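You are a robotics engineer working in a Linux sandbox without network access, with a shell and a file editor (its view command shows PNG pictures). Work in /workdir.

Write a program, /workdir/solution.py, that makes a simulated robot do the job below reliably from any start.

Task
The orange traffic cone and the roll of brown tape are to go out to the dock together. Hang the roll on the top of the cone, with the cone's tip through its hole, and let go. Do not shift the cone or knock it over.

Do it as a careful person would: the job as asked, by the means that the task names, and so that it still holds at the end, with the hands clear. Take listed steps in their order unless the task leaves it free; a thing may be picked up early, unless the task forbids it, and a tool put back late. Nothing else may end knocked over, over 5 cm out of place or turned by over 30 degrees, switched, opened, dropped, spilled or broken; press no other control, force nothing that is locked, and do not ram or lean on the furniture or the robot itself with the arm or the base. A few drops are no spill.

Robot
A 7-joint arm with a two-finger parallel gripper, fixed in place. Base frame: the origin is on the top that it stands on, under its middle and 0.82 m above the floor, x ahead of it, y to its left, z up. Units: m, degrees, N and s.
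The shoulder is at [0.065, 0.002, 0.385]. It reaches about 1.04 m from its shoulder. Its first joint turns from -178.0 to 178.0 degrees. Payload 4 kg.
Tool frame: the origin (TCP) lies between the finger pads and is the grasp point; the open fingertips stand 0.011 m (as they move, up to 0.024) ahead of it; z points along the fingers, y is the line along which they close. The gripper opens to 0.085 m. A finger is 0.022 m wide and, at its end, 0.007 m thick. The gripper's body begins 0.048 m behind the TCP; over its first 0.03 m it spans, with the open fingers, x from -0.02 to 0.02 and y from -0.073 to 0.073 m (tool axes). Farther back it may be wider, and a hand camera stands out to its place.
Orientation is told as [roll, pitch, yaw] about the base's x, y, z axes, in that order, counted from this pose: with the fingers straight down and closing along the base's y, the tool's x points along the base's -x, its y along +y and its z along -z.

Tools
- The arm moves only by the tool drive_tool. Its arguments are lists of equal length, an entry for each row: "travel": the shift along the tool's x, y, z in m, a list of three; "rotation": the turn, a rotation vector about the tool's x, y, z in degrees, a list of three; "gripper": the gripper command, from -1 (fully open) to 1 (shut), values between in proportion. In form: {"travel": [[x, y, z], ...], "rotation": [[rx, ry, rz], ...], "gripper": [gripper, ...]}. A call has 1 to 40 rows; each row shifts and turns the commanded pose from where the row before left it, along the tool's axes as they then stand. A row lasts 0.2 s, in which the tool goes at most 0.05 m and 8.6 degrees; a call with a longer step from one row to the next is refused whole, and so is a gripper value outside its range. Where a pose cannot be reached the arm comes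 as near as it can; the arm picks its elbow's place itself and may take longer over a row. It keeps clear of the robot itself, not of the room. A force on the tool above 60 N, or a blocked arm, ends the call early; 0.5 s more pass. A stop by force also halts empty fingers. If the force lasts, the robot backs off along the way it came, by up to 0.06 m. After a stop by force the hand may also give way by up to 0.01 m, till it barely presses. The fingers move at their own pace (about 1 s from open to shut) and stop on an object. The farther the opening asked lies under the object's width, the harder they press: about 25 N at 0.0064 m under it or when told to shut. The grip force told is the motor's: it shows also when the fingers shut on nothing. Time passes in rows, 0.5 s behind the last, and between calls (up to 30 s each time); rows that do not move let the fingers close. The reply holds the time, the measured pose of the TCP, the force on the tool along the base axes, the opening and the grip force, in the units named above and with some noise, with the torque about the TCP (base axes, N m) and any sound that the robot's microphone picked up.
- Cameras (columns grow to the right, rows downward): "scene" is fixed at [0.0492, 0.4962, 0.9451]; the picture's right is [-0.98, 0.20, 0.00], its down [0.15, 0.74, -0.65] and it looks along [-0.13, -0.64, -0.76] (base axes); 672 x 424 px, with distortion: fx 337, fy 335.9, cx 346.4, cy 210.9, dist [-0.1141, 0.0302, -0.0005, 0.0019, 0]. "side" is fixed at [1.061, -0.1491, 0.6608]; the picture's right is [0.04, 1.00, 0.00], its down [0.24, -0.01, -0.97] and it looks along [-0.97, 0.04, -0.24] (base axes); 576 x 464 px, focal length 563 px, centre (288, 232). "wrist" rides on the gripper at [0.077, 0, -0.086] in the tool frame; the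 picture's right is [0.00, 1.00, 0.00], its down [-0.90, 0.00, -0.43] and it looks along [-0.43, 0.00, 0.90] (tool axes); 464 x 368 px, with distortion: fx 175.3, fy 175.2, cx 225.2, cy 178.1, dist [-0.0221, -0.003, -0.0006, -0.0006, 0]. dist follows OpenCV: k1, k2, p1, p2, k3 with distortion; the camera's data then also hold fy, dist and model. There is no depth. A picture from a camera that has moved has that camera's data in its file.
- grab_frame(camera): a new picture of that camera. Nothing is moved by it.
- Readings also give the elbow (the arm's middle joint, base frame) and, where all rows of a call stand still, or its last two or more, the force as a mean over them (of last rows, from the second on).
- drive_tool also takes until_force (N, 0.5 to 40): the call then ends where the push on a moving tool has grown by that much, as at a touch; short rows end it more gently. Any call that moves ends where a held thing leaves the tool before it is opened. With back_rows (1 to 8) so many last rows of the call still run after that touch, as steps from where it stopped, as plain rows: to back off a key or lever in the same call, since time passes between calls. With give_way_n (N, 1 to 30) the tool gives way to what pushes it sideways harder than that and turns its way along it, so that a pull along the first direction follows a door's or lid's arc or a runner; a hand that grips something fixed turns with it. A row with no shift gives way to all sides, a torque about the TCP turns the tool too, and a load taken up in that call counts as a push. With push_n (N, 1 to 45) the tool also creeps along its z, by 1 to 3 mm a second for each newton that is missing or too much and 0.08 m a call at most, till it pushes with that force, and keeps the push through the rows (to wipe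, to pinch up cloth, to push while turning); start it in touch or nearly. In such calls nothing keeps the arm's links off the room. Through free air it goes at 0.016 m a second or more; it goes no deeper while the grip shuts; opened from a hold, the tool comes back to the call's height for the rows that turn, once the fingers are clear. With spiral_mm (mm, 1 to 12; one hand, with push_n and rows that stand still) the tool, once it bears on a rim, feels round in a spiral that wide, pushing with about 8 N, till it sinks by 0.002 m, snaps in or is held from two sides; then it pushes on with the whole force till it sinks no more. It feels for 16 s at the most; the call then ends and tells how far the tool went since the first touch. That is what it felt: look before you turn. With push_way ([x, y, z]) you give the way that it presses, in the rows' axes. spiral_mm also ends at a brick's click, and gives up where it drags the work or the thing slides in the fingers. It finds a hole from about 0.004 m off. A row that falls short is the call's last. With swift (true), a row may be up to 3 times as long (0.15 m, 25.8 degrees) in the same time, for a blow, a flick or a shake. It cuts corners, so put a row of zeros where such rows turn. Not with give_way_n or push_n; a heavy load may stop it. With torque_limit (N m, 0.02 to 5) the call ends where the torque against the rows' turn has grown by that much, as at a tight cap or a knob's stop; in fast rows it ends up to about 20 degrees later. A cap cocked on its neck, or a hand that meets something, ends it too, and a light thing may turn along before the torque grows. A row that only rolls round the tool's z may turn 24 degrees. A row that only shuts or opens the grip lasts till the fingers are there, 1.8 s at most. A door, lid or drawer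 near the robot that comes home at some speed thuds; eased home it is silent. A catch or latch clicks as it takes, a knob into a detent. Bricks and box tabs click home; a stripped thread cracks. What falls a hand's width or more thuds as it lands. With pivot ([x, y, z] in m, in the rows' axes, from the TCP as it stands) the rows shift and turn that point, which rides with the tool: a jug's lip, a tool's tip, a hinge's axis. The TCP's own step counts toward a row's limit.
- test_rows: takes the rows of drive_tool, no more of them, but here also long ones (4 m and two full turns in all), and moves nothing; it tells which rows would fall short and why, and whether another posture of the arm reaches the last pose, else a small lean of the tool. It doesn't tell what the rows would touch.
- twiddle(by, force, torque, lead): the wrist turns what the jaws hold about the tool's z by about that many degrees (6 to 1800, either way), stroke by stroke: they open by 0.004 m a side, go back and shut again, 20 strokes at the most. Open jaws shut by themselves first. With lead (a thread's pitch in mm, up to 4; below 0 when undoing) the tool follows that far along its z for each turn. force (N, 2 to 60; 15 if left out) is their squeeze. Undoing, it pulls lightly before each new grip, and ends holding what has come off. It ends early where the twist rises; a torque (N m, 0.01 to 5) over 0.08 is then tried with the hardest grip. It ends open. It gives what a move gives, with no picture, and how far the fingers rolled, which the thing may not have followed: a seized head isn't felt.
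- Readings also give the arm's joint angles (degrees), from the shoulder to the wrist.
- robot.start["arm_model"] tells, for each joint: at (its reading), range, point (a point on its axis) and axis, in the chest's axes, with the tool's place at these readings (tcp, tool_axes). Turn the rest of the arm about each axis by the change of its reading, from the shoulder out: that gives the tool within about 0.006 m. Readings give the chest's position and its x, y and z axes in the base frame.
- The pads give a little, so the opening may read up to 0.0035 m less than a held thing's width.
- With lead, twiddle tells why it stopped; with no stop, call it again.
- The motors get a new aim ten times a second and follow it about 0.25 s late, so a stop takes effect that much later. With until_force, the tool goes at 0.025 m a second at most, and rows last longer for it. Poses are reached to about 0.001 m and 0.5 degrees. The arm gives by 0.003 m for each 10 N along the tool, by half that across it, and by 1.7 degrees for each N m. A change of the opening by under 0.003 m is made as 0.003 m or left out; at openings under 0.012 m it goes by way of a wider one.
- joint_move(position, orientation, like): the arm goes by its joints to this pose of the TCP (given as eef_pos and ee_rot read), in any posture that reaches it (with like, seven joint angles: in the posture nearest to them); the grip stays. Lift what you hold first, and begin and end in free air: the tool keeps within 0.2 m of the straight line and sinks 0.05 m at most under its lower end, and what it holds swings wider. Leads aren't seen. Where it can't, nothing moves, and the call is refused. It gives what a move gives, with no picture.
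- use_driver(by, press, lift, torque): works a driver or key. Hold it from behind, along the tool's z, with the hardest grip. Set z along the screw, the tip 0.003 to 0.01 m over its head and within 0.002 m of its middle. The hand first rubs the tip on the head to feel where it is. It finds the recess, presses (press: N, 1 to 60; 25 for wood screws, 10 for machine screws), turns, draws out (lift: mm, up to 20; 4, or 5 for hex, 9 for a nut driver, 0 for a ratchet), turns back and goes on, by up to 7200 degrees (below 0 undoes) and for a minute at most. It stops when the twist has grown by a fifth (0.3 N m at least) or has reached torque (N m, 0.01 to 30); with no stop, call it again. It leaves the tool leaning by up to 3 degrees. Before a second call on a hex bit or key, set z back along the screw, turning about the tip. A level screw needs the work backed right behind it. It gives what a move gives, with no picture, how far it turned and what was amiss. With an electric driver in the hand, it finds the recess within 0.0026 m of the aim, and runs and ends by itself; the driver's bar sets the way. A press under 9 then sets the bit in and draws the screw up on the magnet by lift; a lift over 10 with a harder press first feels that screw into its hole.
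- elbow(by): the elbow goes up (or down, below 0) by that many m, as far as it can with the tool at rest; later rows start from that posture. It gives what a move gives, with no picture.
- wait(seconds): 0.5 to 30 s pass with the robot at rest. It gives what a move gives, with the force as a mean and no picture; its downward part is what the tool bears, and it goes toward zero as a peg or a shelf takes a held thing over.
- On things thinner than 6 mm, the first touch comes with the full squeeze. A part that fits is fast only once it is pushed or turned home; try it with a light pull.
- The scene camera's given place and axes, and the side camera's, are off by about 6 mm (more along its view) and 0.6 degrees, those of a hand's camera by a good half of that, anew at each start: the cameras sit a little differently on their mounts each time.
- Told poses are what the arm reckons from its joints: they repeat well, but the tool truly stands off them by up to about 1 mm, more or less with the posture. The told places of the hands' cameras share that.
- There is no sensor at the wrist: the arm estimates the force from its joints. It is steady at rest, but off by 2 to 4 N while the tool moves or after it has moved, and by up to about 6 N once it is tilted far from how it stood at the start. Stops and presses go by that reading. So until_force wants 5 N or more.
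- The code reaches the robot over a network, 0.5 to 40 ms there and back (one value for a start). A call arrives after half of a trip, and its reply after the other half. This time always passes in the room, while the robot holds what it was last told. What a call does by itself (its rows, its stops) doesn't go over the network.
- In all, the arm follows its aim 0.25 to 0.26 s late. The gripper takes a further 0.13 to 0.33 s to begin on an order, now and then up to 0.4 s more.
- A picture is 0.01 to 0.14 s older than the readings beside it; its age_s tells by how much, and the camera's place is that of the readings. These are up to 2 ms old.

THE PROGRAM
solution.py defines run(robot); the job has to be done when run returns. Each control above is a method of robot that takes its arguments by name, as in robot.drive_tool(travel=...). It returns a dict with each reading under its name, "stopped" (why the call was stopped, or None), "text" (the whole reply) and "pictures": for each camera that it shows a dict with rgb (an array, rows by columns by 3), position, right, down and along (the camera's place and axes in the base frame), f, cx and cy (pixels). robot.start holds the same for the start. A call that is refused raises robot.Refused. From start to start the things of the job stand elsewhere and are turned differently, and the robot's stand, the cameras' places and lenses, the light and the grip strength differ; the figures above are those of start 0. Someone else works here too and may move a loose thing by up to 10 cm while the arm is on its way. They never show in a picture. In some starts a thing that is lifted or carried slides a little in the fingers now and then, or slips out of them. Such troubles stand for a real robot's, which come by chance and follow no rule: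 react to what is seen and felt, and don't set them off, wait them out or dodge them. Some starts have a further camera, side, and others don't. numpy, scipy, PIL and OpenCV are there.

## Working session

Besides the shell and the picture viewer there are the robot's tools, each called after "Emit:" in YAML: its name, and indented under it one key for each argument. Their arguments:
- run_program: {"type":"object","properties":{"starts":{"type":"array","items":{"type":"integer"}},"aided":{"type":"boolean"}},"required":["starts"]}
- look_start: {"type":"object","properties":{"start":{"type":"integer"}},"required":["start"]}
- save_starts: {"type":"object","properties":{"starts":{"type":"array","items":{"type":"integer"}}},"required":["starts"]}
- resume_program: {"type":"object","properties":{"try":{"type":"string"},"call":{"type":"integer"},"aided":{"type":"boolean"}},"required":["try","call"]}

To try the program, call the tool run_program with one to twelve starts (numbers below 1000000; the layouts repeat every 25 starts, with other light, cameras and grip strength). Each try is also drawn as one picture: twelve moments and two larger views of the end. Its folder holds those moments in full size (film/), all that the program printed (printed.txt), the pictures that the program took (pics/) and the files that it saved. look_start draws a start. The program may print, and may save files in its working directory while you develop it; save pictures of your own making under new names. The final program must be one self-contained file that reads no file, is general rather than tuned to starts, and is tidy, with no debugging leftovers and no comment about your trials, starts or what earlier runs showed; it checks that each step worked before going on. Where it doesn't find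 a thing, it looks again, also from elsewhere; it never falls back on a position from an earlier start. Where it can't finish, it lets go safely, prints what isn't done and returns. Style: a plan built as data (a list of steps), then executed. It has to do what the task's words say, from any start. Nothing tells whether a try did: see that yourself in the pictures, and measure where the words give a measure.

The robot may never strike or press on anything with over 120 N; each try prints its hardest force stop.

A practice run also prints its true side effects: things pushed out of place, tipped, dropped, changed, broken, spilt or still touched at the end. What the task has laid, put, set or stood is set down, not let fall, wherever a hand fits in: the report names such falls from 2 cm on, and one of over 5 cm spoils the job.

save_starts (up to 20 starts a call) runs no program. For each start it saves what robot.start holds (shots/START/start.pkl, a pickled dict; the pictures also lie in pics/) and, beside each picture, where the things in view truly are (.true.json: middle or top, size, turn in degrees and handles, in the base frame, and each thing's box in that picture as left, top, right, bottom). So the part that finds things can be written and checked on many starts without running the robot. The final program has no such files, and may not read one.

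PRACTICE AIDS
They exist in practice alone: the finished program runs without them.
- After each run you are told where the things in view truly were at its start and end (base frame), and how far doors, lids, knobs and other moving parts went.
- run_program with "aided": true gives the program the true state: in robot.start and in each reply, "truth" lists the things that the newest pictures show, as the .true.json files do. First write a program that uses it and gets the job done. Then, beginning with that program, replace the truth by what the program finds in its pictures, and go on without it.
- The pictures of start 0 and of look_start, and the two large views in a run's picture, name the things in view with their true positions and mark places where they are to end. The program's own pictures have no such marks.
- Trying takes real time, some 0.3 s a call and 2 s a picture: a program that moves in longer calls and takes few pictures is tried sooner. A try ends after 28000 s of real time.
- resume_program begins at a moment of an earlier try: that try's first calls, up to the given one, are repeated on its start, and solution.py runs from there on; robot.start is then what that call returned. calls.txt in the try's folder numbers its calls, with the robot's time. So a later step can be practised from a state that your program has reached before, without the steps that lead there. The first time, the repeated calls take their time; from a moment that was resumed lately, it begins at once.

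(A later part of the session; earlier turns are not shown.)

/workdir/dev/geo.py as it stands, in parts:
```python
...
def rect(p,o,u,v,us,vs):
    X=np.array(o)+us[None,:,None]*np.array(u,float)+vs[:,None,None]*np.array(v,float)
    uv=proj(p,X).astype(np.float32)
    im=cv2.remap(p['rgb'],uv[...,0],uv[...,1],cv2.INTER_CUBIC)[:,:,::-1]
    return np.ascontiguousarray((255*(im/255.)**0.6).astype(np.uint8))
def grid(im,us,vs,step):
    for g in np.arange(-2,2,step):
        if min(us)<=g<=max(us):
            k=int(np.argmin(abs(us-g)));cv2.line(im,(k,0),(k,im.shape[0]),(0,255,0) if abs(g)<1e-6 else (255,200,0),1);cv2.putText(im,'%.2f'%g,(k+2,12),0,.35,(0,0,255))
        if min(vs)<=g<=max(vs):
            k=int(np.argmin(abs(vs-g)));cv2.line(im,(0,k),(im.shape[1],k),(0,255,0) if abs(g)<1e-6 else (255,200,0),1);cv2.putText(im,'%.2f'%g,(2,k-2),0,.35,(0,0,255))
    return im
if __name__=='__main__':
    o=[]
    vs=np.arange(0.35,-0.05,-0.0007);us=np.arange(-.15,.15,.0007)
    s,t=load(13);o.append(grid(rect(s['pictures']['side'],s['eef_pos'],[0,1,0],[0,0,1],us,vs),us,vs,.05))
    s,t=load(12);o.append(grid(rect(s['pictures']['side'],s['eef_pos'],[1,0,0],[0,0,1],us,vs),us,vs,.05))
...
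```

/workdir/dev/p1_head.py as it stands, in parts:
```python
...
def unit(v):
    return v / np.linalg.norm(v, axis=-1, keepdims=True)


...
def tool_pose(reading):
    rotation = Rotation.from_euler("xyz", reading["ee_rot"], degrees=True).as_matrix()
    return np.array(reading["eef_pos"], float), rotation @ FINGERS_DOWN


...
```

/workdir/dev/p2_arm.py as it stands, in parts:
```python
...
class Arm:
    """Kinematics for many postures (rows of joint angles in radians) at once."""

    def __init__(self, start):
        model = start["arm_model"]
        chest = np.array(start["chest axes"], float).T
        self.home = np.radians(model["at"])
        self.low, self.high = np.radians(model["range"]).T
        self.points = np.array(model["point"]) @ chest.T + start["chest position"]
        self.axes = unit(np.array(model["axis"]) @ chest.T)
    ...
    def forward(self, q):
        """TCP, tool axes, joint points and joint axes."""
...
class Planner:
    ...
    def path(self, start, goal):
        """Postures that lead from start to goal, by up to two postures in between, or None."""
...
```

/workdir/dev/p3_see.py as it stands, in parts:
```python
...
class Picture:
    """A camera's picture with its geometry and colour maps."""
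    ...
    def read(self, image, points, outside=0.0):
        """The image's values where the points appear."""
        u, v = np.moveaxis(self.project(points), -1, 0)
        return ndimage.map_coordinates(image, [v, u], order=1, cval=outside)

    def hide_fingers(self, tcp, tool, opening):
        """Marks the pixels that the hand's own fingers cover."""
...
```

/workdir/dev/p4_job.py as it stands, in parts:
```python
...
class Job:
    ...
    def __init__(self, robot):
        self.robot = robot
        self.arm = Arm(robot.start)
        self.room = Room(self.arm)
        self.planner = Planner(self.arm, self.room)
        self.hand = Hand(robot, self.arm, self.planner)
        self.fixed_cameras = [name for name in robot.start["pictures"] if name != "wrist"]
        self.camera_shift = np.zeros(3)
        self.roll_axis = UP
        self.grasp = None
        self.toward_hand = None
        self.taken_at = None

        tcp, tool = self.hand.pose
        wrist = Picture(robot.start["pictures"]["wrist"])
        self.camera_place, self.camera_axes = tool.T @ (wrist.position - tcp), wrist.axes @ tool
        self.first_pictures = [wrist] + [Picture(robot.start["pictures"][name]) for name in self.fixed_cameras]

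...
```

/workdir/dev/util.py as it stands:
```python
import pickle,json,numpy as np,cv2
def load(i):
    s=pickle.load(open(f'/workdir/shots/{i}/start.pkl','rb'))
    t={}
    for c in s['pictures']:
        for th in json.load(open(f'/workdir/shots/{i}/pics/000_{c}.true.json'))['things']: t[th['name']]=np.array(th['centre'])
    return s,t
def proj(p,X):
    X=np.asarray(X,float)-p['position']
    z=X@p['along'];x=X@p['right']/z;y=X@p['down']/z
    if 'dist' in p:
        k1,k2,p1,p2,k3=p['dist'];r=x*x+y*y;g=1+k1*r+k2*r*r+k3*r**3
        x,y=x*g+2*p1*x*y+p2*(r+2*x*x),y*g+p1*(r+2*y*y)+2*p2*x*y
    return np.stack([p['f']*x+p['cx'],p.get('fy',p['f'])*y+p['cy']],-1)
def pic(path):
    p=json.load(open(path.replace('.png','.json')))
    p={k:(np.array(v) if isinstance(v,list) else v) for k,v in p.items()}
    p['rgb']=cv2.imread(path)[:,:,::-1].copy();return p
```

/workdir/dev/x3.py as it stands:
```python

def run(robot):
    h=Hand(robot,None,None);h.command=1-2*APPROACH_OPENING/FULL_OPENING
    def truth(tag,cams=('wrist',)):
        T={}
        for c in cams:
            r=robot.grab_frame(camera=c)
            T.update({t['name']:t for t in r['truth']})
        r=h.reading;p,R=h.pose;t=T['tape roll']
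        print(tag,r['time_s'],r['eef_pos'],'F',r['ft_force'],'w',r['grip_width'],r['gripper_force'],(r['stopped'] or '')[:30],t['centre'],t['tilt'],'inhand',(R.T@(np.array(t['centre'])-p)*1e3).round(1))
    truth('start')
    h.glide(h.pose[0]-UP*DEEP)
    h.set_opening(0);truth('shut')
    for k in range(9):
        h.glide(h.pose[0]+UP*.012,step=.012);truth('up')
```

View /tmp/a.png

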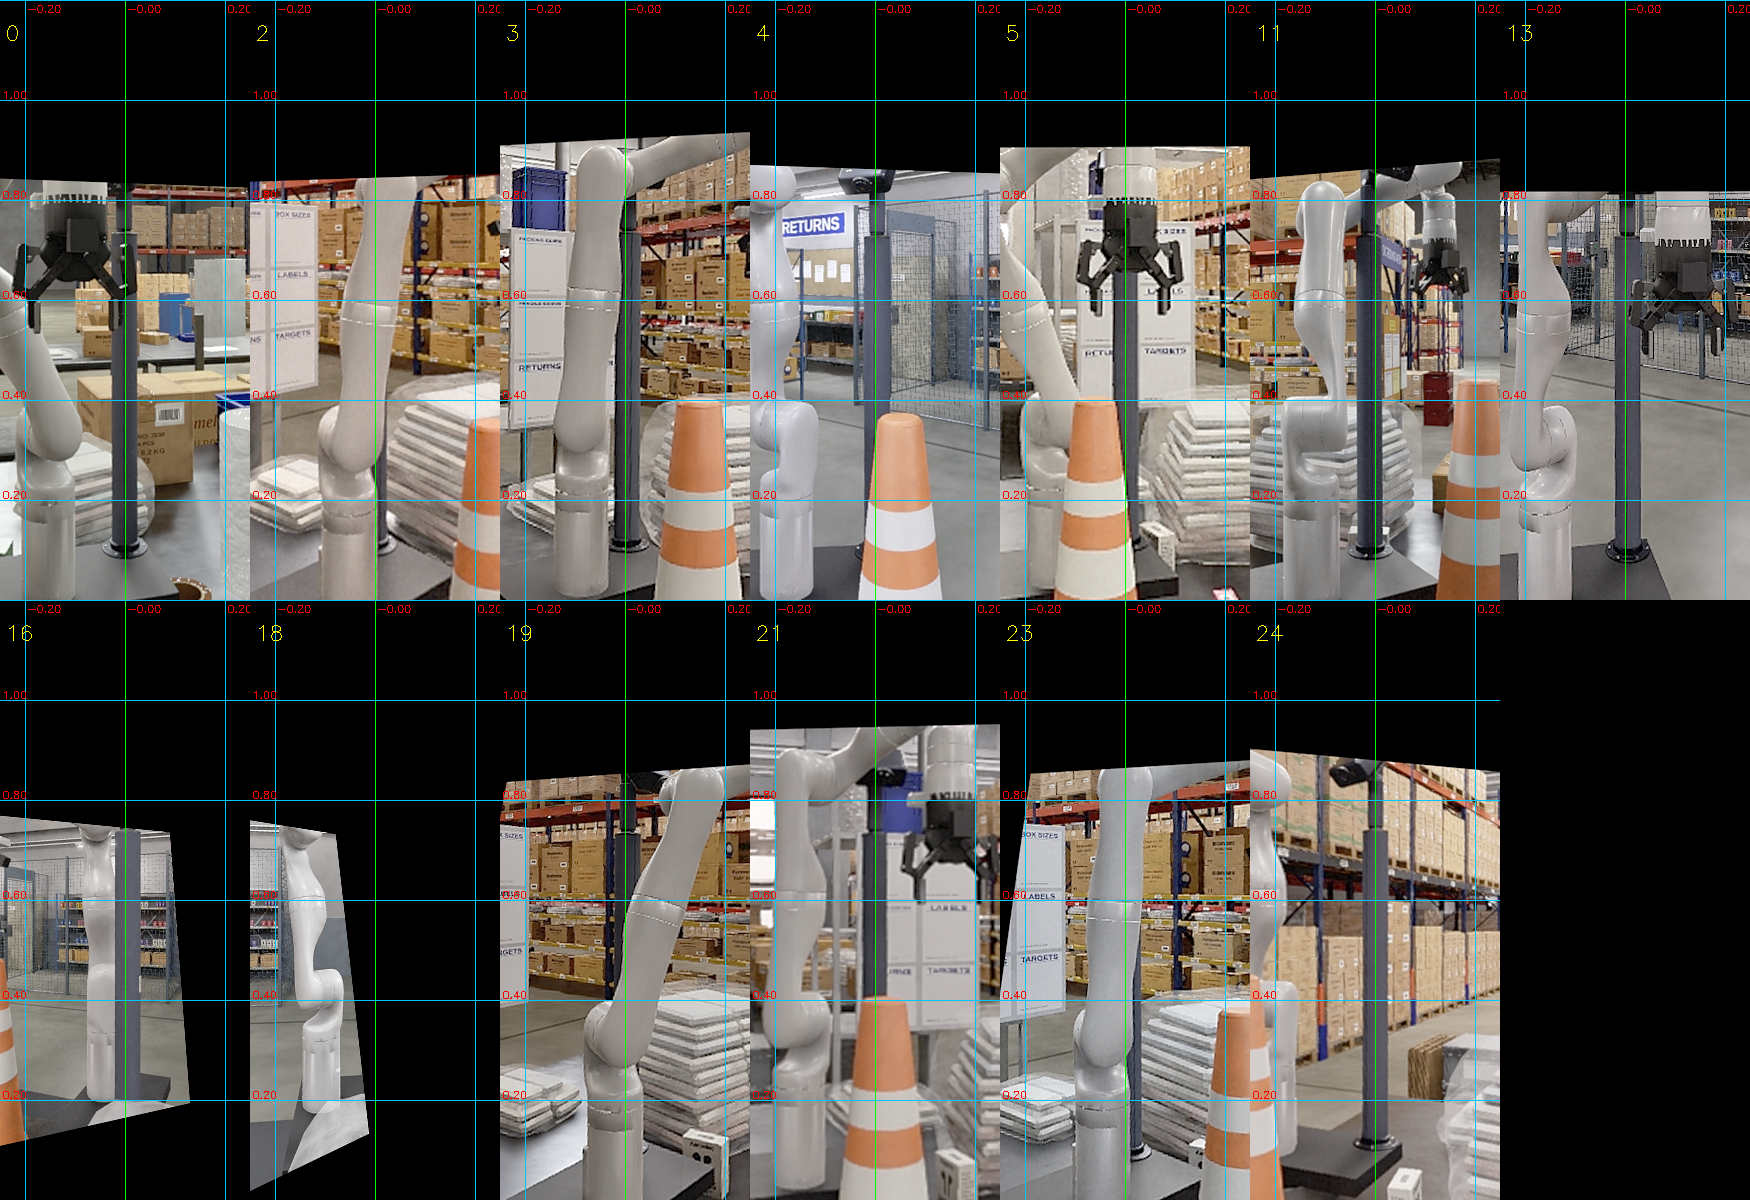

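```bash
cd /workdir && python3 - <<'E'
import sys; sys.path.insert(0,'dev')
from geo import *
o=[]
vs=np.arange(0.35,-0.2,-0.0014);us=np.arange(-.25,.25,.0014)
for i,c in ((11,'wrist'),(11,'scene'),(11,'side'),(13,'side'),(13,'scene'),(0,'scene'),(21,'side'),(24,'side'),(4,'scene'),(2,'wrist')):
    s,t=load(i);im=grid(rect(s['pictures'][c],[0,0,.1],[1,0,0],[0,1,0],us,vs),us,vs,.1);cv2.putText(im,str(i)+c,(5,40),0,.7,(0,255,255));o.append(im)
a=np.vstack([np.hstack(o[:5]),np.hstack(o[5:])])
s,t=load(11)
b=cv2.resize(s['pictures']['side']['rgb'][:200,:300,::-1],None,fx=3,fy=3,interpolation=cv2.INTER_CUBIC)
c=cv2.resize(s['pictures']['scene']['rgb'][:200,50:340,::-1],None,fx=3,fy=3,interpolation=cv2.INTER_CUBIC)
d=np.hstack([b,c]);d=(255*(d/255.)**.6).astype(np.uint8);w=min(a.shape[1],d.shape[1])
cv2.imwrite('/tmp/a.png',np.vstack([a[:,:w],d[:,:w]]))
E
```

```text
(no output)
```

View /tmp/a.png

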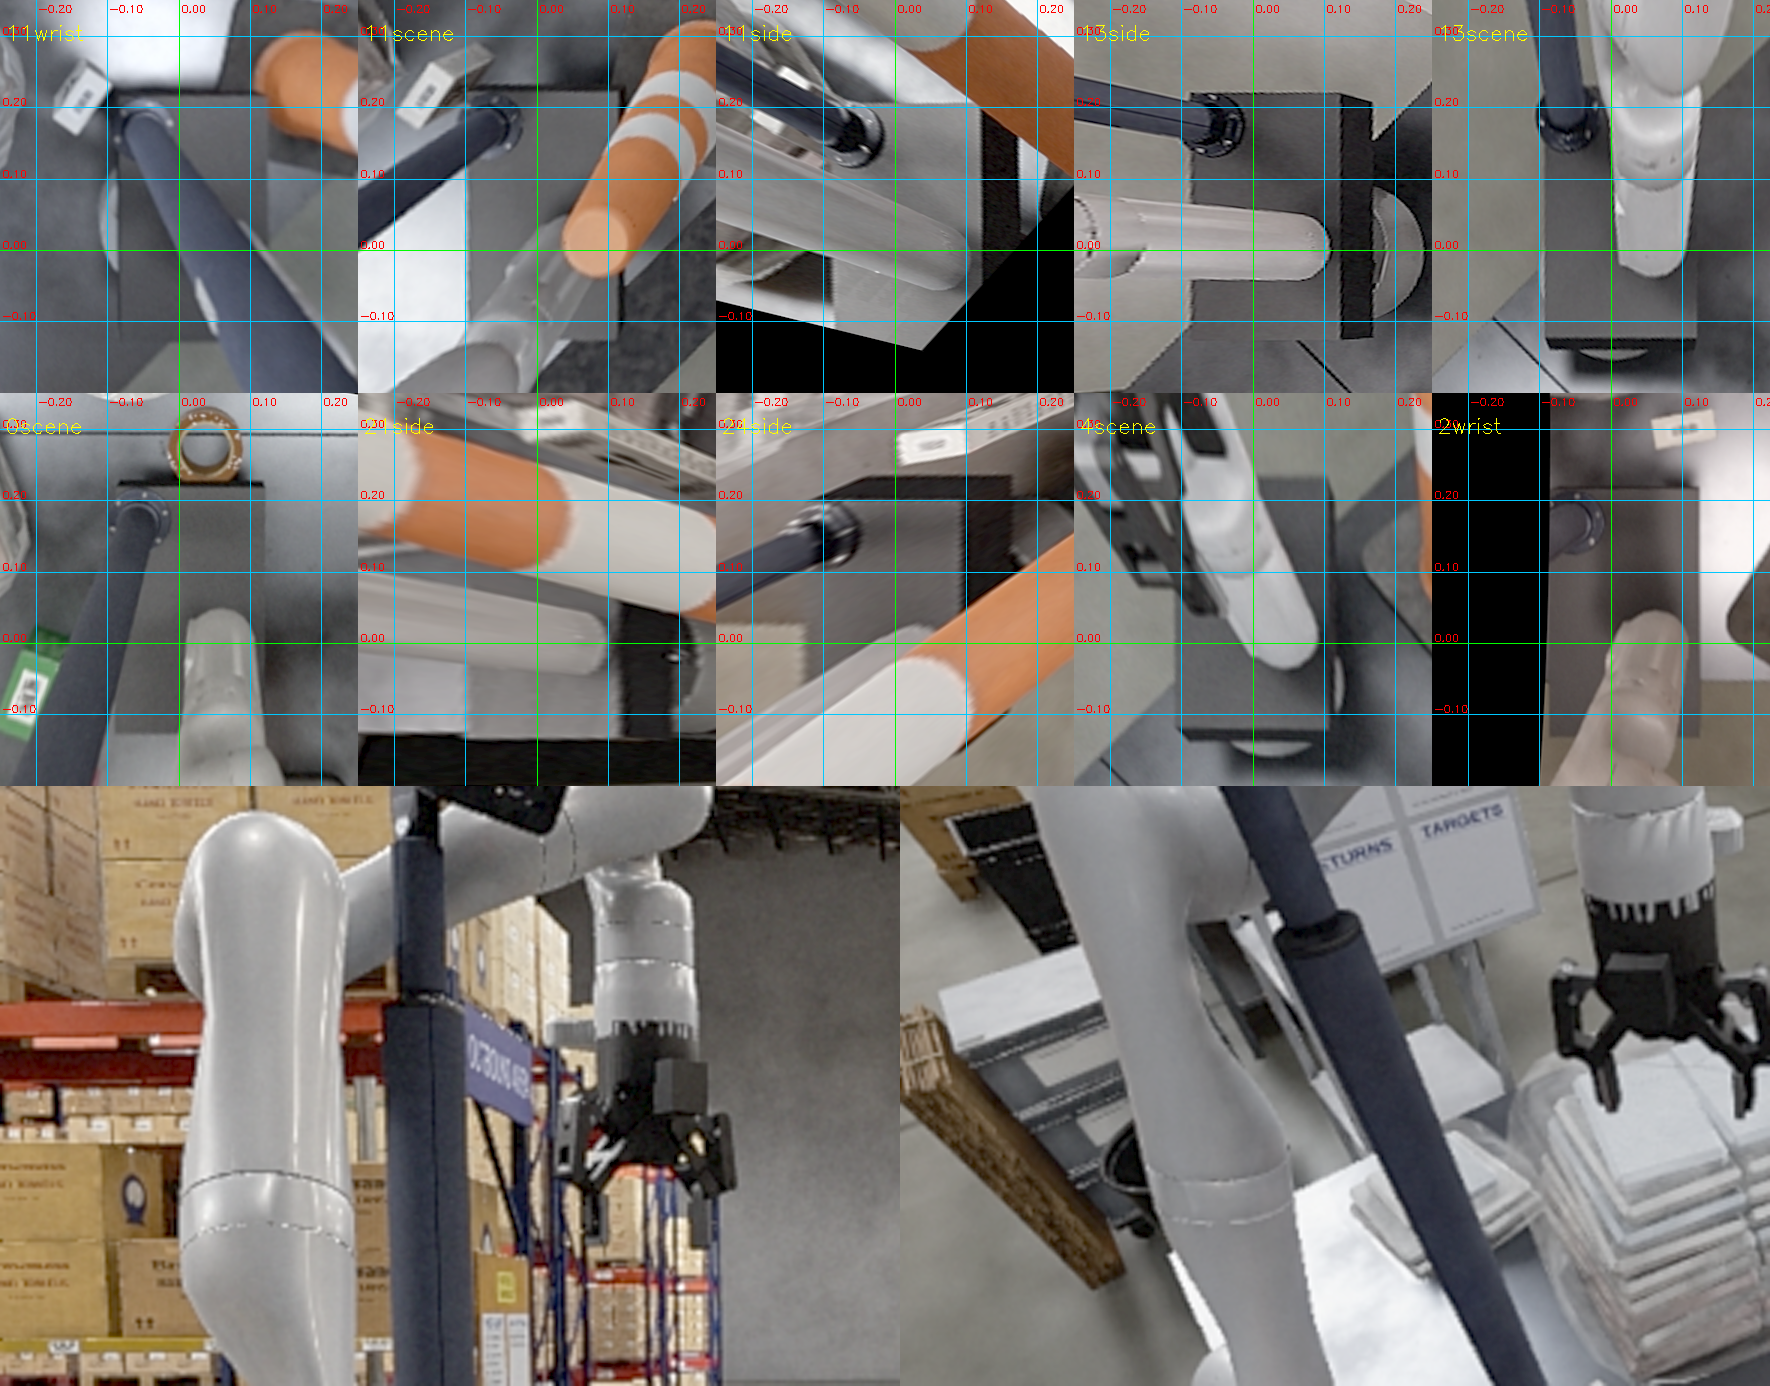

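```bash
cd /workdir/dev; (cat p1_head.py p2_arm.py p3_see.py p4_job.py; echo "DEEP=0.016"; cat x3.py) > ../solution.py; cat ../runs/007_start6/printed.txt | cut -c1-250; cat ../runs/008_start6/printed.txt
```

```text
   11 survey 1.3191 [ 0.56  -0.462] 
   11 grasp [-0.7479 -0.6638  0.    ] 1 30.0 [ 0.0771 39.7339  0.3244] [-49.0473  48.2718  -4.7509  91.6744  23.2406  10.9204 -23.2466] 
   15 roll 0.6556 w 0.0484 ERR [-1.8  4.9 -3.5] tilt 0/0 true [ 0.557 -0.461  0.024]
   17 roll 0.6889 w 0.0484 ERR [-2.5  4.7  0.6] tilt 0/0 true [ 0.557 -0.461  0.024]
   19 roll 0.6444 w 0.0484 ERR [-2.5  4.8  0.5] tilt 0/0 true [ 0.557 -0.461  0.024]
lift the roll: the roll slipped out of the fingers
   34 survey 1.3954 [ 0.546 -0.532] 
   34 grasp [-0.7479 -0.6638  0.    ] 1 30.0 [ 0.0915 34.5728  0.1457] [-53.7016  52.2352  -2.7636  81.5417   0.1718  16.2897   4.0731] 
   38 roll 0.6 w 0.048 ERR [-2.8  4.6 -1.5] tilt 1/0 true [ 0.543 -0.536  0.024]
   40 roll 0.5889 w 0.048 ERR [-2.8  4.8  1. ] tilt 0/0 true [ 0.543 -0.536  0.024]
   42 roll 0.5778 w 0.048 ERR [-2.9  4.4  0.2] tilt 0/0 true [ 0.543 -0.536  0.024]
lift the roll: the roll slipped out of the fingers
   58 survey 1.2529 [ 0.525 -0.574] 
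   58 grasp [ 0.7479  0.6638 -0.    ] -1 30.0 [ 0.0865 32.5733  0.1758] [-45.9748  53.7541   2.4984  77.5733  -4.0877  18.7037   2.0654] 
   62 roll 0.4667 w 0.048 ERR [-1.5  3.8 -0.1] tilt 0/0 true [ 0.522 -0.577  0.024]
   64 roll 0.5111 w 0.048 ERR [-1.4  4.   0.1] tilt 0/0 true [ 0.522 -0.577  0.024]
   66 roll 0.4778 w 0.048 ERR [-1.5  4.   0.3] tilt 0/0 true [ 0.522 -0.577  0.024]
   71 roll 0.3667 w 0.023 ERR [-1.9  3.8 -0.6] tilt 2/0 true [ 0.522 -0.573  0.125]
   71 place [0.342  0.9397 0.    ] [ 0.0609 34.3967  0.2865] [-12.0017 -25.3597  -7.11   102.3559  10.0371  75.8349 -17.9479] 
   ! 73 joint_move 91.4 [0.617, -0.2022, 0.4823] 0.0 heard: thud
carry the roll to the cone: the roll slipped out of the fingers
   83 survey 1.3303 [ 0.735 -0.168] 
   83 grasp [ 0.5506  0.8348 -0.    ] -1 30.0 [ 0.0915 33.9548  0.1576] [  1.0999  52.8731   9.751   80.2081  18.5712  22.0643 -46.0507] 
   87 roll 0.6333 w 0.0484 ERR [-2.3  3.8 -0.7] tilt 0/180 true [ 0.731 -0.171  0.024]
   89 roll 0.5889 w 0.0484 ERR [-2.3  4.1  0.6] tilt 0/180 true [ 0.731 -0.171  0.024]
   91 roll 0.5778 w 0.0484 ERR [-2.6  3.8  0.1] tilt 0/180 true [ 0.731 -0.171  0.024]
   96 roll 0.4556 w 0.023 ERR [-2.7  3.5  0.4] tilt 1/180 true [ 0.729 -0.167  0.123]
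   96 place [0.6428 0.766  0.    ] [ 0.0764 31.4992  0.2527] [  4.0312 -13.6402 -11.2452  95.8071  24.5365  85.5008 -56.7407] 
   101 roll 0.4 w 0.0222 ERR [-1.5  4.  -0.1] tilt 8/173 true [ 0.328 -0.085  0.534]
   101 cone 0.4348 [ 0.408 -0.16 ] [ 0.4059 -0.1568] 76 [-0.3684  0.0513] ERR [-1.1  4.2]
   104 roll 0.4667 w 0.0222 ERR [-1.9  4.4  0.7] tilt 6/174 true [ 0.409 -0.159  0.5  ]
   104 cone [ 0.4052 -0.1569] 44 [-0.146   0.2266] ERR [-1.8  4.1]
   107 roll 0.4556 w 0.0222 ERR [-2.   3.7 -0.1] tilt 6/174 true [ 0.409 -0.158  0.47 ]
   107 cone [ 0.4053 -0.1566] 43 [-0.1037  0.2833] ERR [-1.7  4.4]
   110 lowered [-0.0002 -0.0005 -0.0008] [-0.3 -0.1 -1. ] None roll-cone [3. 3.] z 0.443 tilt 174 cone [ 0.407 -0.161] 0
   112 open [-0.2  0.2  0.1] 0.0261 roll-cone [2. 2.] z 0.431 tilt 174 cone [ 0.407 -0.161] 0
   115 roll 0.7444 w 0.0261 ERR [-1.9  4.4 -0.7] tilt 4/174 true [ 0.409 -0.159  0.431]
Done: the roll hangs on the cone.
start 24.5 [0.5158, -0.4809, 0.0575] F [-0.6, -0.2, -0.7] w 0.0484 0.1  [0.557, -0.461, 0.024] 0 inhand [ -6.1 -44.2  34.9]
shut 27.2 [0.5157, -0.4814, 0.0583] F [-1.4, -1.2, 0.9] w 0.0226 36.9  [0.553, -0.458, 0.024] 0 inhand [-10.8 -43.8  32.9]
up 28.3 [0.5167, -0.4809, 0.0696] F [-1.1, -0.2, -3.1] w 0.0226 36.4  [0.554, -0.457, 0.036] 1 inhand [-11.  -43.9  32.3]
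up 29.0 [0.5154, -0.4806, 0.0815] F [-0.4, 0.1, -2.5] w 0.0226 36.9  [0.553, -0.458, 0.048] 1 inhand [ -9.9 -43.2  32.9]
up 29.8 [0.5154, -0.4817, 0.0933] F [0.4, 0.6, -3.3] w 0.0226 36.7  [0.553, -0.458, 0.06] 1 inhand [-10.6 -43.9  32.3]
up 30.5 [0.5155, -0.4812, 0.1057] F [-0.9, 0.8, -3.1] w 0.0226 36.8  [0.553, -0.458, 0.072] 1 inhand [-10.4 -43.6  32.8]
up 31.6 [0.516, -0.4807, 0.1182] F [-0.7, -0.1, -1.3] w 0.0 17.4 stopped in row 1: the held thi [0.541, -0.542, 0.024] 0 inhand [  6.6  21.9 112.8]
up 32.5 [0.5163, -0.4806, 0.1302] F [-0.6, 0.3, -0.7] w 0.0 21.2  [0.541, -0.541, 0.024] 0 inhand [ -0.2  21.5 122.8]
up 33.6 [0.5158, -0.481, 0.1422] F [0.0, -0.7, -1.4] w 0.0 21.1  [0.541, -0.541, 0.024] 0 inhand [ -6.2  20.9 133.2]
up 34.6 [0.5156, -0.4809, 0.1545] F [0.1, -0.7, -2.0] w 0.0 21.4  [0.541, -0.541, 0.024] 0 inhand [-12.2  20.7 143.9]
up 35.5 [0.5157, -0.4804, 0.1663] F [-0.1, -0.4, -1.8] w 0.0 21.0  [0.541, -0.541, 0.024] 0 inhand [-17.9  21.2 154.2]
```

Emit:
resume_program:
  try: "007_start6"
  call: 20
  aided: true

```text
start 6: the program ran to its end; ended at 38 s after 22 calls; force stops 0; side effects: table tape is still touched; picture: runs/009_start6/film.png
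truly, at the start (base frame, m): tape roll middle [0.557, -0.461, 0.024], turned -64.0 degrees; traffic cone middle [0.407, -0.161, 0.23], turned 135.0 degrees
truly, at the end (base frame, m): tape roll middle [0.551, -0.456, 0.131], turned -55.0 degrees; traffic cone middle [0.407, -0.161, 0.23], turned 135.0 degrees; film roll middle [0.933, -0.594, 0.17], turned 45.0 degrees
start 24.5 [0.5158, -0.4809, 0.0575] F [-0.6, -0.2, -0.7] w 0.0484 0.1  [0.557, -0.461, 0.024] 0 inhand [ -6.1 -44.2  34.9]
shut 27.2 [0.5157, -0.4814, 0.0435] F [-0.5, -1.1, 2.8] w 0.025 36.9  [0.55, -0.456, 0.024] 0 inhand [ -6.4 -42.8  18.3]
up 28.7 [0.516, -0.4813, 0.0544] F [0.1, 1.0, -2.4] w 0.025 36.4  [0.55, -0.456, 0.035] 0 inhand [ -6.5 -42.4  18.2]
up 30.6 [0.5154, -0.4808, 0.0656] F [-0.6, 0.5, -2.9] w 0.025 36.4  [0.55, -0.455, 0.047] 1 inhand [ -6.3 -43.   17.8]
up 31.5 [0.5156, -0.4812, 0.077] F [-1.0, 0.0, -3.4] w 0.025 37.0  [0.55, -0.455, 0.058] 1 inhand [ -6.8 -43.2  17.9]
up 32.4 [0.5156, -0.4814, 0.0893] F [-1.1, 0.2, -2.0] w 0.025 36.6  [0.55, -0.456, 0.07] 1 inhand [ -6.5 -42.6  18.5]
up 33.9 [0.5169, -0.4809, 0.1017] F [0.4, -0.3, -2.5] w 0.025 36.9  [0.551, -0.455, 0.083] 1 inhand [ -6.7 -42.7  17.7]
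up 34.7 [0.5158, -0.4813, 0.1145] F [0.7, -0.1, -2.9] w 0.025 36.8  [0.55, -0.456, 0.095] 1 inhand [ -6.6 -42.4  18.6]
up 35.4 [0.5162, -0.481, 0.1262] F [0.3, -0.2, -2.5] w 0.025 36.7  [0.551, -0.455, 0.107] 1 inhand [ -6.5 -43.3  18.3]
up 36.5 [0.5165, -0.4812, 0.1383] F [0.3, 0.2, -2.1] w 0.025 37.0  [0.551, -0.455, 0.119] 1 inhand [ -6.9 -43.2  18.2]
up 37.5 [0.5162, -0.4821, 0.1503] F [1.0, 0.5, -2.0] w 0.025 36.6  [0.551, -0.456, 0.131] 1 inhand [ -6.7 -43.4  18.4]
```

```bash
cd /workdir/dev; (cat p1_head.py p2_arm.py p3_see.py p4_job.py; echo "DEEP=0.005"; cat x3.py) > ../solution.py
```

```text
(no output)
```

Emit:
resume_program:
  try: "007_start6"
  call: 20
  aided: true

```text
start 6: the program ran to its end; ended at 36 s after 22 calls; force stops 0; side effects: table tape is still touched; picture: runs/010_start6/film.png
truly, at the start (base frame, m): tape roll middle [0.557, -0.461, 0.024], turned -64.0 degrees; traffic cone middle [0.407, -0.161, 0.23], turned 135.0 degrees
truly, at the end (base frame, m): tape roll middle [0.553, -0.457, 0.132], turned -58.0 degrees; traffic cone middle [0.407, -0.161, 0.23], turned 135.0 degrees; film roll middle [0.933, -0.594, 0.17], turned 45.0 degrees
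start 24.5 [0.5158, -0.4809, 0.0575] F [-0.6, -0.2, -0.7] w 0.0484 0.1  [0.557, -0.461, 0.024] 0 inhand [ -6.1 -44.2  34.9]
shut 27.2 [0.516, -0.4814, 0.0538] F [0.1, -1.0, 1.2] w 0.0238 36.9  [0.553, -0.457, 0.024] 0 inhand [ -9.4 -44.2  28.5]
up 28.7 [0.5168, -0.4816, 0.0654] F [0.0, 1.4, -2.6] w 0.0238 36.4  [0.553, -0.457, 0.036] 1 inhand [ -9.9 -43.5  28.1]
up 30.2 [0.5164, -0.4812, 0.0762] F [-0.6, 0.9, -1.7] w 0.0238 36.4  [0.553, -0.457, 0.047] 1 inhand [ -9.4 -43.5  28.2]
up 30.9 [0.516, -0.4817, 0.0894] F [0.7, 0.0, -2.8] w 0.0238 37.0  [0.553, -0.457, 0.06] 1 inhand [ -9.6 -44.2  28.3]
up 31.7 [0.5158, -0.4816, 0.1008] F [0.6, 0.7, -3.1] w 0.0238 37.0  [0.553, -0.457, 0.072] 1 inhand [ -9.1 -44.2  27.9]
up 32.4 [0.5157, -0.4807, 0.1123] F [-0.6, 0.2, -2.4] w 0.0238 36.4  [0.553, -0.456, 0.083] 1 inhand [ -9.4 -44.4  28.3]
up 33.2 [0.5162, -0.4811, 0.1248] F [1.0, -0.4, -2.9] w 0.0238 36.9  [0.553, -0.457, 0.096] 1 inhand [ -9.  -43.6  27.9]
up 34.1 [0.5165, -0.4814, 0.137] F [0.9, 0.5, -2.0] w 0.0238 36.9  [0.553, -0.457, 0.108] 1 inhand [ -9.5 -43.5  28. ]
up 35.1 [0.5157, -0.4808, 0.1488] F [-0.3, 0.5, -2.5] w 0.0238 37.1  [0.553, -0.456, 0.12] 1 inhand [ -9.2 -44.5  27.8]
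up 36.0 [0.516, -0.4809, 0.1607] F [-0.9, 0.3, -2.7] w 0.0238 36.5  [0.553, -0.457, 0.132] 1 inhand [ -8.8 -43.6  28. ]
```

```bash
cd /workdir/dev; (cat p1_head.py p2_arm.py p3_see.py p4_job.py; echo "DEEP=-0.002"; cat x3.py) > ../solution.py
```

```text
(no output)
```

Emit:
resume_program:
  try: "007_start6"
  call: 20
  aided: true

```text
start 6: the program ran to its end; ended at 35 s after 22 calls; force stops 0; side effects: table tape is still touched; picture: runs/011_start6/film.png
truly, at the start (base frame, m): tape roll middle [0.557, -0.461, 0.024], turned -64.0 degrees; traffic cone middle [0.407, -0.161, 0.23], turned 135.0 degrees
truly, at the end (base frame, m): tape roll middle [0.555, -0.458, 0.133], turned -61.0 degrees; traffic cone middle [0.407, -0.161, 0.23], turned 135.0 degrees; film roll middle [0.933, -0.594, 0.17], turned 45.0 degrees
start 24.5 [0.5158, -0.4809, 0.0575] F [-0.6, -0.2, -0.7] w 0.0484 0.1  [0.557, -0.461, 0.024] 0 inhand [ -6.1 -44.2  34.9]
shut 27.2 [0.516, -0.4816, 0.0605] F [-0.6, -1.1, 0.7] w 0.0226 36.9  [0.554, -0.459, 0.024] 0 inhand [-11.2 -43.8  35.2]
up 28.0 [0.5157, -0.4806, 0.071] F [-0.5, 0.3, -2.5] w 0.0226 36.4  [0.554, -0.458, 0.035] 1 inhand [-10.7 -44.   35. ]
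up 28.7 [0.5158, -0.481, 0.0832] F [0.7, 1.4, -2.7] w 0.0226 36.4  [0.554, -0.459, 0.047] 1 inhand [-10.6 -43.3  35.7]
up 29.5 [0.5152, -0.4809, 0.0957] F [-0.1, 0.6, -1.8] w 0.0226 36.6  [0.554, -0.458, 0.06] 1 inhand [-10.6 -44.3  35.1]
up 30.2 [0.516, -0.4816, 0.1077] F [-1.0, 0.2, -2.8] w 0.0226 37.0  [0.555, -0.459, 0.072] 1 inhand [-10.3 -44.2  35.2]
up 31.0 [0.5157, -0.4809, 0.1197] F [0.5, -0.2, -3.1] w 0.0226 36.4  [0.554, -0.458, 0.084] 1 inhand [-10.8 -44.   34.9]
up 31.9 [0.516, -0.4806, 0.1314] F [0.7, 1.3, -2.4] w 0.0226 36.9  [0.555, -0.458, 0.096] 1 inhand [-10.  -44.3  35. ]
up 32.9 [0.5162, -0.4811, 0.1437] F [0.9, 0.9, -3.0] w 0.0226 36.5  [0.555, -0.458, 0.108] 1 inhand [-10.8 -44.5  34.9]
up 33.8 [0.5161, -0.4814, 0.1561] F [0.2, -0.2, -2.8] w 0.0226 36.5  [0.555, -0.458, 0.12] 1 inhand [-11.1 -44.7  35.3]
up 34.8 [0.516, -0.4808, 0.1683] F [0.5, 0.0, -3.1] w 0.0226 36.7  [0.555, -0.458, 0.133] 1 inhand [-10.2 -44.4  34.8]
```

```bash
cd /workdir/dev; (cat p1_head.py p2_arm.py p3_see.py p4_job.py; echo "DEEP=0.0"; sed 's/range(9)/range(16)/' x3.py) > ../solution.py; diff <(tail -16 ../runs/008_start6/solution.py) <(tail -16 ../solution.py)
```

```text
0a1
> DEEP=0.0
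14c15
<     for k in range(9):
---
>     for k in range(16):
16d16
< DEEP=0
```

Emit:
resume_program:
  try: "007_start6"
  call: 20
  aided: true

```text
start 6: the program ran to its end; ended at 41 s after 36 calls; force stops 0; side effects: table tape is still touched; picture: runs/012_start6/film.png
truly, at the start (base frame, m): tape roll middle [0.557, -0.461, 0.024], turned -64.0 degrees; traffic cone middle [0.407, -0.161, 0.23], turned 135.0 degrees
truly, at the end (base frame, m): tape roll middle [0.554, -0.458, 0.216], turned -60.0 degrees; traffic cone middle [0.407, -0.161, 0.23], turned 135.0 degrees; film roll middle [0.933, -0.594, 0.17], turned 45.0 degrees
start 24.5 [0.5158, -0.4809, 0.0575] F [-0.6, -0.2, -0.7] w 0.0484 0.1  [0.557, -0.461, 0.024] 0 inhand [ -6.1 -44.2  34.9]
shut 27.2 [0.5157, -0.4814, 0.0583] F [-1.4, -1.2, 0.9] w 0.0226 36.9  [0.553, -0.458, 0.024] 0 inhand [-10.8 -43.8  32.9]
up 28.2 [0.515, -0.4808, 0.0692] F [-1.6, 0.3, -3.0] w 0.0226 36.4  [0.553, -0.458, 0.035] 0 inhand [-10.1 -43.9  33.3]
up 28.9 [0.5155, -0.4807, 0.0819] F [-0.2, 0.3, -2.3] w 0.0226 36.4  [0.553, -0.458, 0.048] 1 inhand [-10.3 -43.2  33.2]
up 29.7 [0.5153, -0.4813, 0.0934] F [0.3, 0.1, -3.2] w 0.0226 36.6  [0.553, -0.458, 0.06] 1 inhand [-10.3 -43.8  32.5]
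up 30.4 [0.5156, -0.4814, 0.1063] F [0.0, 0.4, -2.4] w 0.0226 36.9  [0.553, -0.458, 0.073] 1 inhand [-10.5 -43.6  32.3]
up 31.2 [0.515, -0.4811, 0.1176] F [0.5, -0.5, -2.6] w 0.0226 36.4  [0.553, -0.458, 0.084] 1 inhand [-10.1 -43.9  32.8]
up 31.9 [0.5154, -0.4806, 0.1293] F [0.5, 1.5, -2.1] w 0.0226 36.9  [0.553, -0.457, 0.096] 1 inhand [-10.5 -43.8  32.4]
up 32.9 [0.5157, -0.481, 0.1417] F [0.6, 0.9, -2.7] w 0.0226 36.9  [0.554, -0.458, 0.108] 1 inhand [-10.  -44.   33.1]
up 33.8 [0.5159, -0.4812, 0.1545] F [0.5, -0.1, -2.7] w 0.0226 37.1  [0.554, -0.458, 0.121] 1 inhand [-10.1 -44.   32.7]
up 34.8 [0.5157, -0.4804, 0.1662] F [0.2, 0.3, -3.2] w 0.0226 36.5  [0.554, -0.457, 0.133] 1 inhand [-10.  -44.2  32.5]
up 35.7 [0.5163, -0.4812, 0.1784] F [-0.2, -0.1, -2.8] w 0.0226 37.3  [0.554, -0.458, 0.145] 1 inhand [-10.2 -43.7  32.6]
up 36.6 [0.5157, -0.4812, 0.1906] F [0.8, -0.2, -1.9] w 0.0226 37.0  [0.554, -0.458, 0.157] 1 inhand [-10.  -44.2  32.9]
up 37.6 [0.5158, -0.4811, 0.2027] F [1.0, 0.2, -1.9] w 0.0226 37.5  [0.554, -0.458, 0.169] 1 inhand [-10.1 -44.   33. ]
up 38.5 [0.5158, -0.4803, 0.2145] F [1.1, 0.1, -2.3] w 0.0226 36.9  [0.554, -0.457, 0.181] 1 inhand [-10.1 -44.2  32.7]
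up 39.5 [0.5161, -0.4805, 0.226] F [-0.2, -0.3, -3.0] w 0.0226 37.3  [0.554, -0.457, 0.192] 1 inhand [-10.7 -44.1  33. ]
up 40.4 [0.5162, -0.4806, 0.2383] F [0.1, 0.0, -2.4] w 0.0226 37.2  [0.554, -0.457, 0.204] 1 inhand [-10.8 -44.1  33.2]
up 41.4 [0.5162, -0.481, 0.25] F [0.1, 0.5, -1.1] w 0.0226 37.0  [0.554, -0.458, 0.216] 1 inhand [-10.4 -43.7  33.1]
```

```bash
cd /workdir && cat > dev/ld.py <<'E'
import sys; sys.path.insert(0,'/workdir/dev')
from util import *
exec(''.join(open('/workdir/dev/'+f).read() for f in ('p1_head.py','p2_arm.py','p3_see.py','p4_job.py')))
np.set_printoptions(precision=3,suppress=True,linewidth=200)
E
cat > /tmp/q.py <<'E'
exec(open('/workdir/dev/ld.py').read())
from geo import rect,grid
o=[]
for i in range(35):
    s,t=load(i);arm=Arm(s)
    tcp,tool,pts,ax=arm.forward(np.radians(s['joint angles']));pts=pts[0];ax=ax[0]
    for c in ('side','scene'):
        p=s['pictures'][c]
        d=unit(pts[3]-p['position'])
        uv=proj(p,pts[3]);h,w=p['rgb'].shape[:2]
        if abs(d@ax[3])<0.45 and 0<uv[0]<w and 15<uv[1]<h:
            v=unit(np.cross(ax[3],d)); 
            if v[2]<0: v=-v
            us=np.arange(-.15,.15,.001);vs=np.arange(.15,-.5,-.001)
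            im=grid(rect(p,pts[3],ax[3],v,us,vs),us,vs,.05);cv2.putText(im,'%d %s %s'%(i,c,'toward' if d@(pts[5]-pts[3])<0 else 'away'),(5,40),0,.6,(0,255,255));o.append(im)
print(len(o))
cv2.imwrite('/tmp/a.png',np.hstack(o[:6]))
s,t=load(11);arm=Arm(s);print(arm.forward(np.radians(s['joint angles']))[3][0])
E
python3 /tmp/q.py
```

```text
5
[[ 0.     0.     1.   ]
 [-0.431 -0.903  0.   ]
 [ 0.341 -0.163 -0.926]
 [-0.913  0.179 -0.368]
 [-0.004 -0.903 -0.429]
 [-1.     0.004 -0.   ]
 [-0.    -0.     1.   ]]
```

View /tmp/a.png

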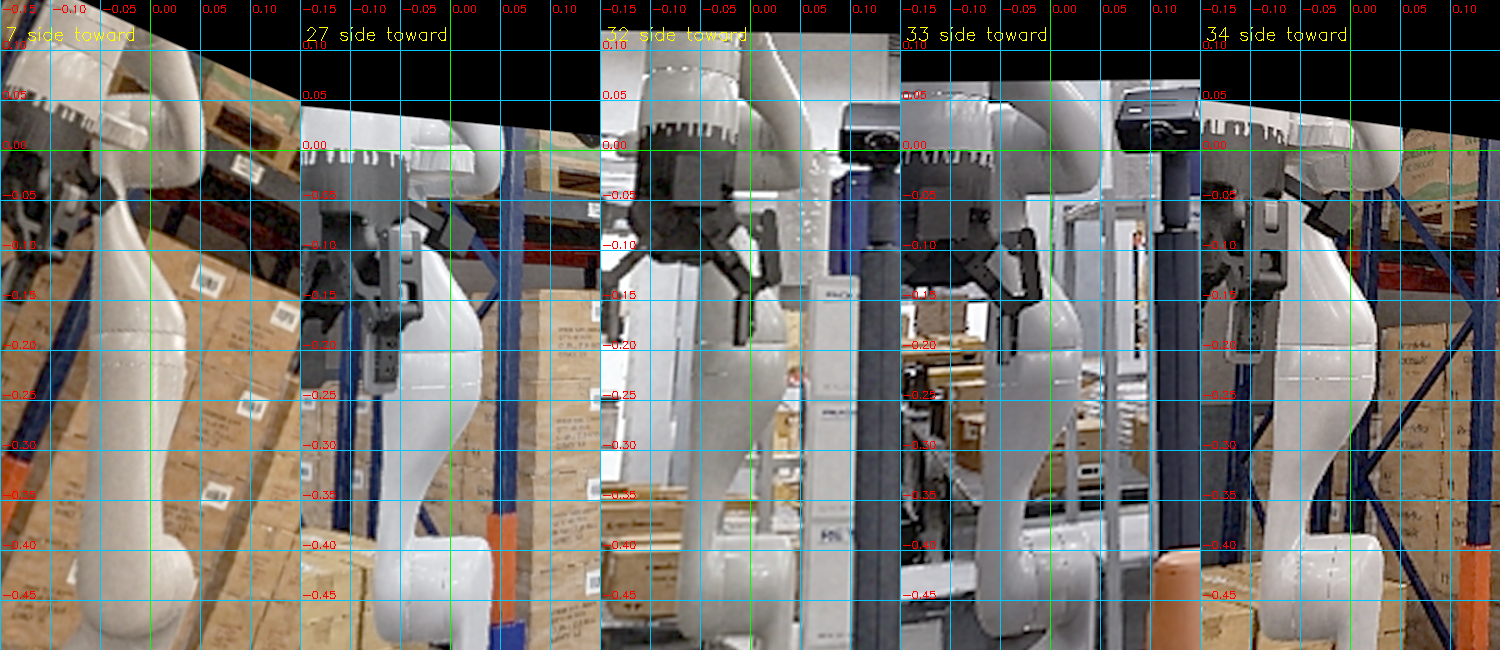

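```bash
cd /workdir && for r in runs/006* runs/007*; do python3 - $r <<'E'
import sys,json,glob,numpy as np
r=sys.argv[1]
L=json.load(open(r+'/piclog.json'))
w=[l for l in L if l['cam']=='wrist']; f=sorted(glob.glob(r+'/pics/*wrist.png'))
print(r,len(w),len(f),[x[-13:-10] for x in f][:14],[l['step'][:9] for l in w][:8])
E
done; cat runs/007_start13/calls.txt | head -20; cat runs/007_start13/pics/009_wrist.json
```

```text
runs/006_start0 17 18 ['000', '002', '011', '016', '021', '027', '029', '031', '037', '039', '041', '048', '059', '062'] ['find the ', 'find the ', 'find the ', 'find the ', 'find the ', 'find the ', 'find the ', 'reach ove']
runs/006_start1 16 17 ['000', '002', '008', '010', '012', '017', '020', '025', '027', '029', '035', '043', '047', '050'] ['find the ', 'find the ', 'find the ', 'find the ', 'reach ove', 'straddle ', 'reach ove', 'straddle ']
runs/006_start15 17 18 ['000', '002', '008', '010', '013', '015', '017', '020', '028', '030', '033', '039', '046', '050'] ['find the ', 'find the ', 'find the ', 'find the ', 'find the ', 'find the ', 'find the ', 'reach ove']
runs/007_start11 6 7 ['000', '002', '007', '012', '017', '022', '027'] ['find the ', 'find the ', 'find the ', 'find the ', 'find the ', 'find the ']
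runs/007_start12 29 30 ['000', '002', '008', '010', '012', '015', '017', '019', '023', '025', '027', '031', '033', '036'] ['find the ', 'find the ', 'find the ', 'find the ', 'find the ', 'find the ', 'find the ', 'find the ']
runs/007_start13 8 9 ['000', '002', '009', '012', '014', '019', '021', '027', '042'] ['find the ', 'find the ', 'find the ', 'find the ', 'reach ove', 'straddle ', 'reach ove', 'reach ove']
runs/007_start25 14 15 ['000', '002', '011', '013', '016', '021', '023', '026', '033', '044', '048', '051', '055', '057'] ['find the ', 'find the ', 'find the ', 'find the ', 'reach ove', 'straddle ', 'straddle ', 'lift the ']
runs/007_start4 14 15 ['000', '002', '006', '009', '011', '016', '018', '021', '027', '033', '037', '040', '044', '046'] ['find the ', 'find the ', 'find the ', 'find the ', 'reach ove', 'straddle ', 'straddle ', 'lift the ']
runs/007_start6 36 37 ['000', '002', '008', '010', '012', '018', '020', '022', '030', '036', '038', '040', '045', '047'] ['find the ', 'find the ', 'find the ', 'find the ', 'reach ove', 'straddle ', 'straddle ', 'find the ']
1 1.5 s drive_tool
2 1.6 s grab_frame
3 1.6 s grab_frame
4 1.7 s grab_frame
5 6.3 s joint_move
6 9.2 s joint_move
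7 13.1 s joint_move
8 13.1 s grab_frame
9 14.2 s drive_tool
10 14.3 s grab_frame
11 15.8 s drive_tool
12 15.8 s grab_frame
13 18.4 s drive_tool
14 21.6 s joint_move
15 23.8 s joint_move
16 23.8 s grab_frame
17 25.2 s drive_tool
18 25.3 s grab_frame
19 27.0 s drive_tool
20 28.6 s drive_tool
{"position": [0.0566, -0.2782, 0.6], "right": [0.0013, -1.0, 0.0019], "down": [-0.9894, -0.001, 0.1453], "along": [-0.1453, -0.0021, -0.9894], "f": 175.3, "cx": 225.2, "cy": 178.1, "fy": 175.2, "dist": [-0.0221, -0.003, -0.0006, -0.0006, 0], "model": "radial", "age_s": 0.041}
```

```bash
cd /workdir && cat > dev/rl.py <<'E'
import glob,json
def runpics(r):
    L=[l for l in json.load(open(f'/workdir/runs/{r}/piclog.json')) if l['cam']=='wrist']
    f=sorted(glob.glob(f'/workdir/runs/{r}/pics/*wrist.png'))[1:]
    return list(zip(f,L))
def mk(f,l,arm=None):
    P=Picture(pic(f)); tcp,tool=tool_pose(l['reading']); P.hide_fingers(tcp,tool,l['reading']['grip_width']); P.q=np.radians(l['reading']['joint angles']); P.file=f; P.log=l
    return P
def triplets(r):
    a=runpics(r);out=[]
    for i in range(len(a)-2):
        p=[np.array(x[1]['reading']['eef_pos']) for x in a[i:i+3]]
        if abs(np.linalg.norm(p[1]-p[0])-.07)<.004 and abs(np.linalg.norm(p[2]-p[0])-.07)<.004 and a[i][1]['step'].startswith('find'): out.append(a[i:i+3])
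    return out
E
cat > /tmp/st.py <<'E'
exec(open('/workdir/dev/ld.py').read());exec(open('/workdir/dev/rl.py').read())
import time
def raised_points(pictures, step=0.004, half=230):
    eye=pictures[0].position
    line=np.arange(-half,half+1)*step
    corner=eye[:2]+line[0]
    bench=np.stack(np.meshgrid(eye[0]+line,eye[1]+line,[0.0]),-1)[:,:,0]
    def box(a): return cv2.boxFilter(a,-1,(9,9))
    flats=[]
    for p in pictures:
        g=np.log(cv2.GaussianBlur(p.grey,(0,0),0.8)+20)
        g=g-cv2.GaussianBlur(g,(0,0),3)
        flats.append(np.dstack([p.read(g,bench),p.read(cv2.dilate(p.hidden,np.ones((7,7))),bench,outside=1.0)]).astype(np.float32))
    ref=flats[0][...,0]; power=box(ref*ref)
    heights=eye[2]*(1-1/np.arange(0.85,4.0,0.04))
    vol=[]
    for h in heights:
        sc=[];hid=flats[0][...,1]
        for p,flat in zip(pictures[1:],flats[1:]):
            k0=1-h/eye[2];kj=p.position[2]/(p.position[2]-h)
            shift=(p.position[:2]+(eye[:2]+(corner-eye[:2])*k0-p.position[:2])*kj-corner)/step
            w=cv2.warpAffine(flat,np.c_[np.eye(2)*k0*kj,shift],ref.shape,flags=cv2.INTER_LINEAR|cv2.WARP_INVERSE_MAP,borderValue=(0,1))
            o=w[...,0]
            sc.append(2*box(ref*o)/(power+box(o*o)+2e-4))
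            hid=hid+w[...,1]
        vol.append(np.where(box(hid)>0.01,0,np.minimum(*sc)))
    vol=np.array(vol)
    best=vol.argmax(0);peak=vol.max(0)
    rival=np.where(np.abs(np.arange(len(heights))[:,None,None]-best)>4,vol,0).max(0)
    ok=(peak>0.7)&(rival<peak-0.15)
    same=ok&(np.abs(ndimage.median_filter(np.where(ok,best,-99),5)-best)<=1)
    lab,n=ndimage.label(same);sz=np.bincount(lab.ravel());same&=sz[lab]>25
    H=heights[best]
    pts=eye+(bench-eye)*(1-H/eye[2])[...,None]
    return pts,same,H,bench
if __name__=='__main__':
  rows=[]
  for r,k in [('007_start13',0),('006_start0',-1),('006_start1',0),('007_start4',0),('007_start6',0),('007_start12',0),('006_start15',0),('007_start25',0)]:
    T=triplets(r)[k];ps=[mk(*x) for x in T]
    t=time.time();pts,ok,H,bench=raised_points(ps);print(r,time.time()-t,ok.sum())
    g=np.dstack([ps[0].read(ps[0].grey,bench)]*3).clip(0,255).astype(np.uint8)
    col=cv2.applyColorMap((np.clip(H/0.45,0,1)*255).astype(np.uint8),cv2.COLORMAP_JET)
    g[ok]=col[ok];g=g[::-1].copy();cv2.putText(g,r,(5,20),0,.6,(0,255,255));rows.append(g)
  cv2.imwrite('/tmp/a.png',np.vstack([np.hstack(rows[:4]),np.hstack(rows[4:])]))
E
python3 /tmp/st.py
```

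```text
007_start13 0.8312289714813232 23203
006_start0 0.6232361793518066 15380
006_start1 0.6161255836486816 19129
007_start4 0.8275618553161621 16170
007_start6 0.6497035026550293 14463
007_start12 0.632777214050293 18406
006_start15 0.7050542831420898 22772
007_start25 0.5256290435791016 14225
```

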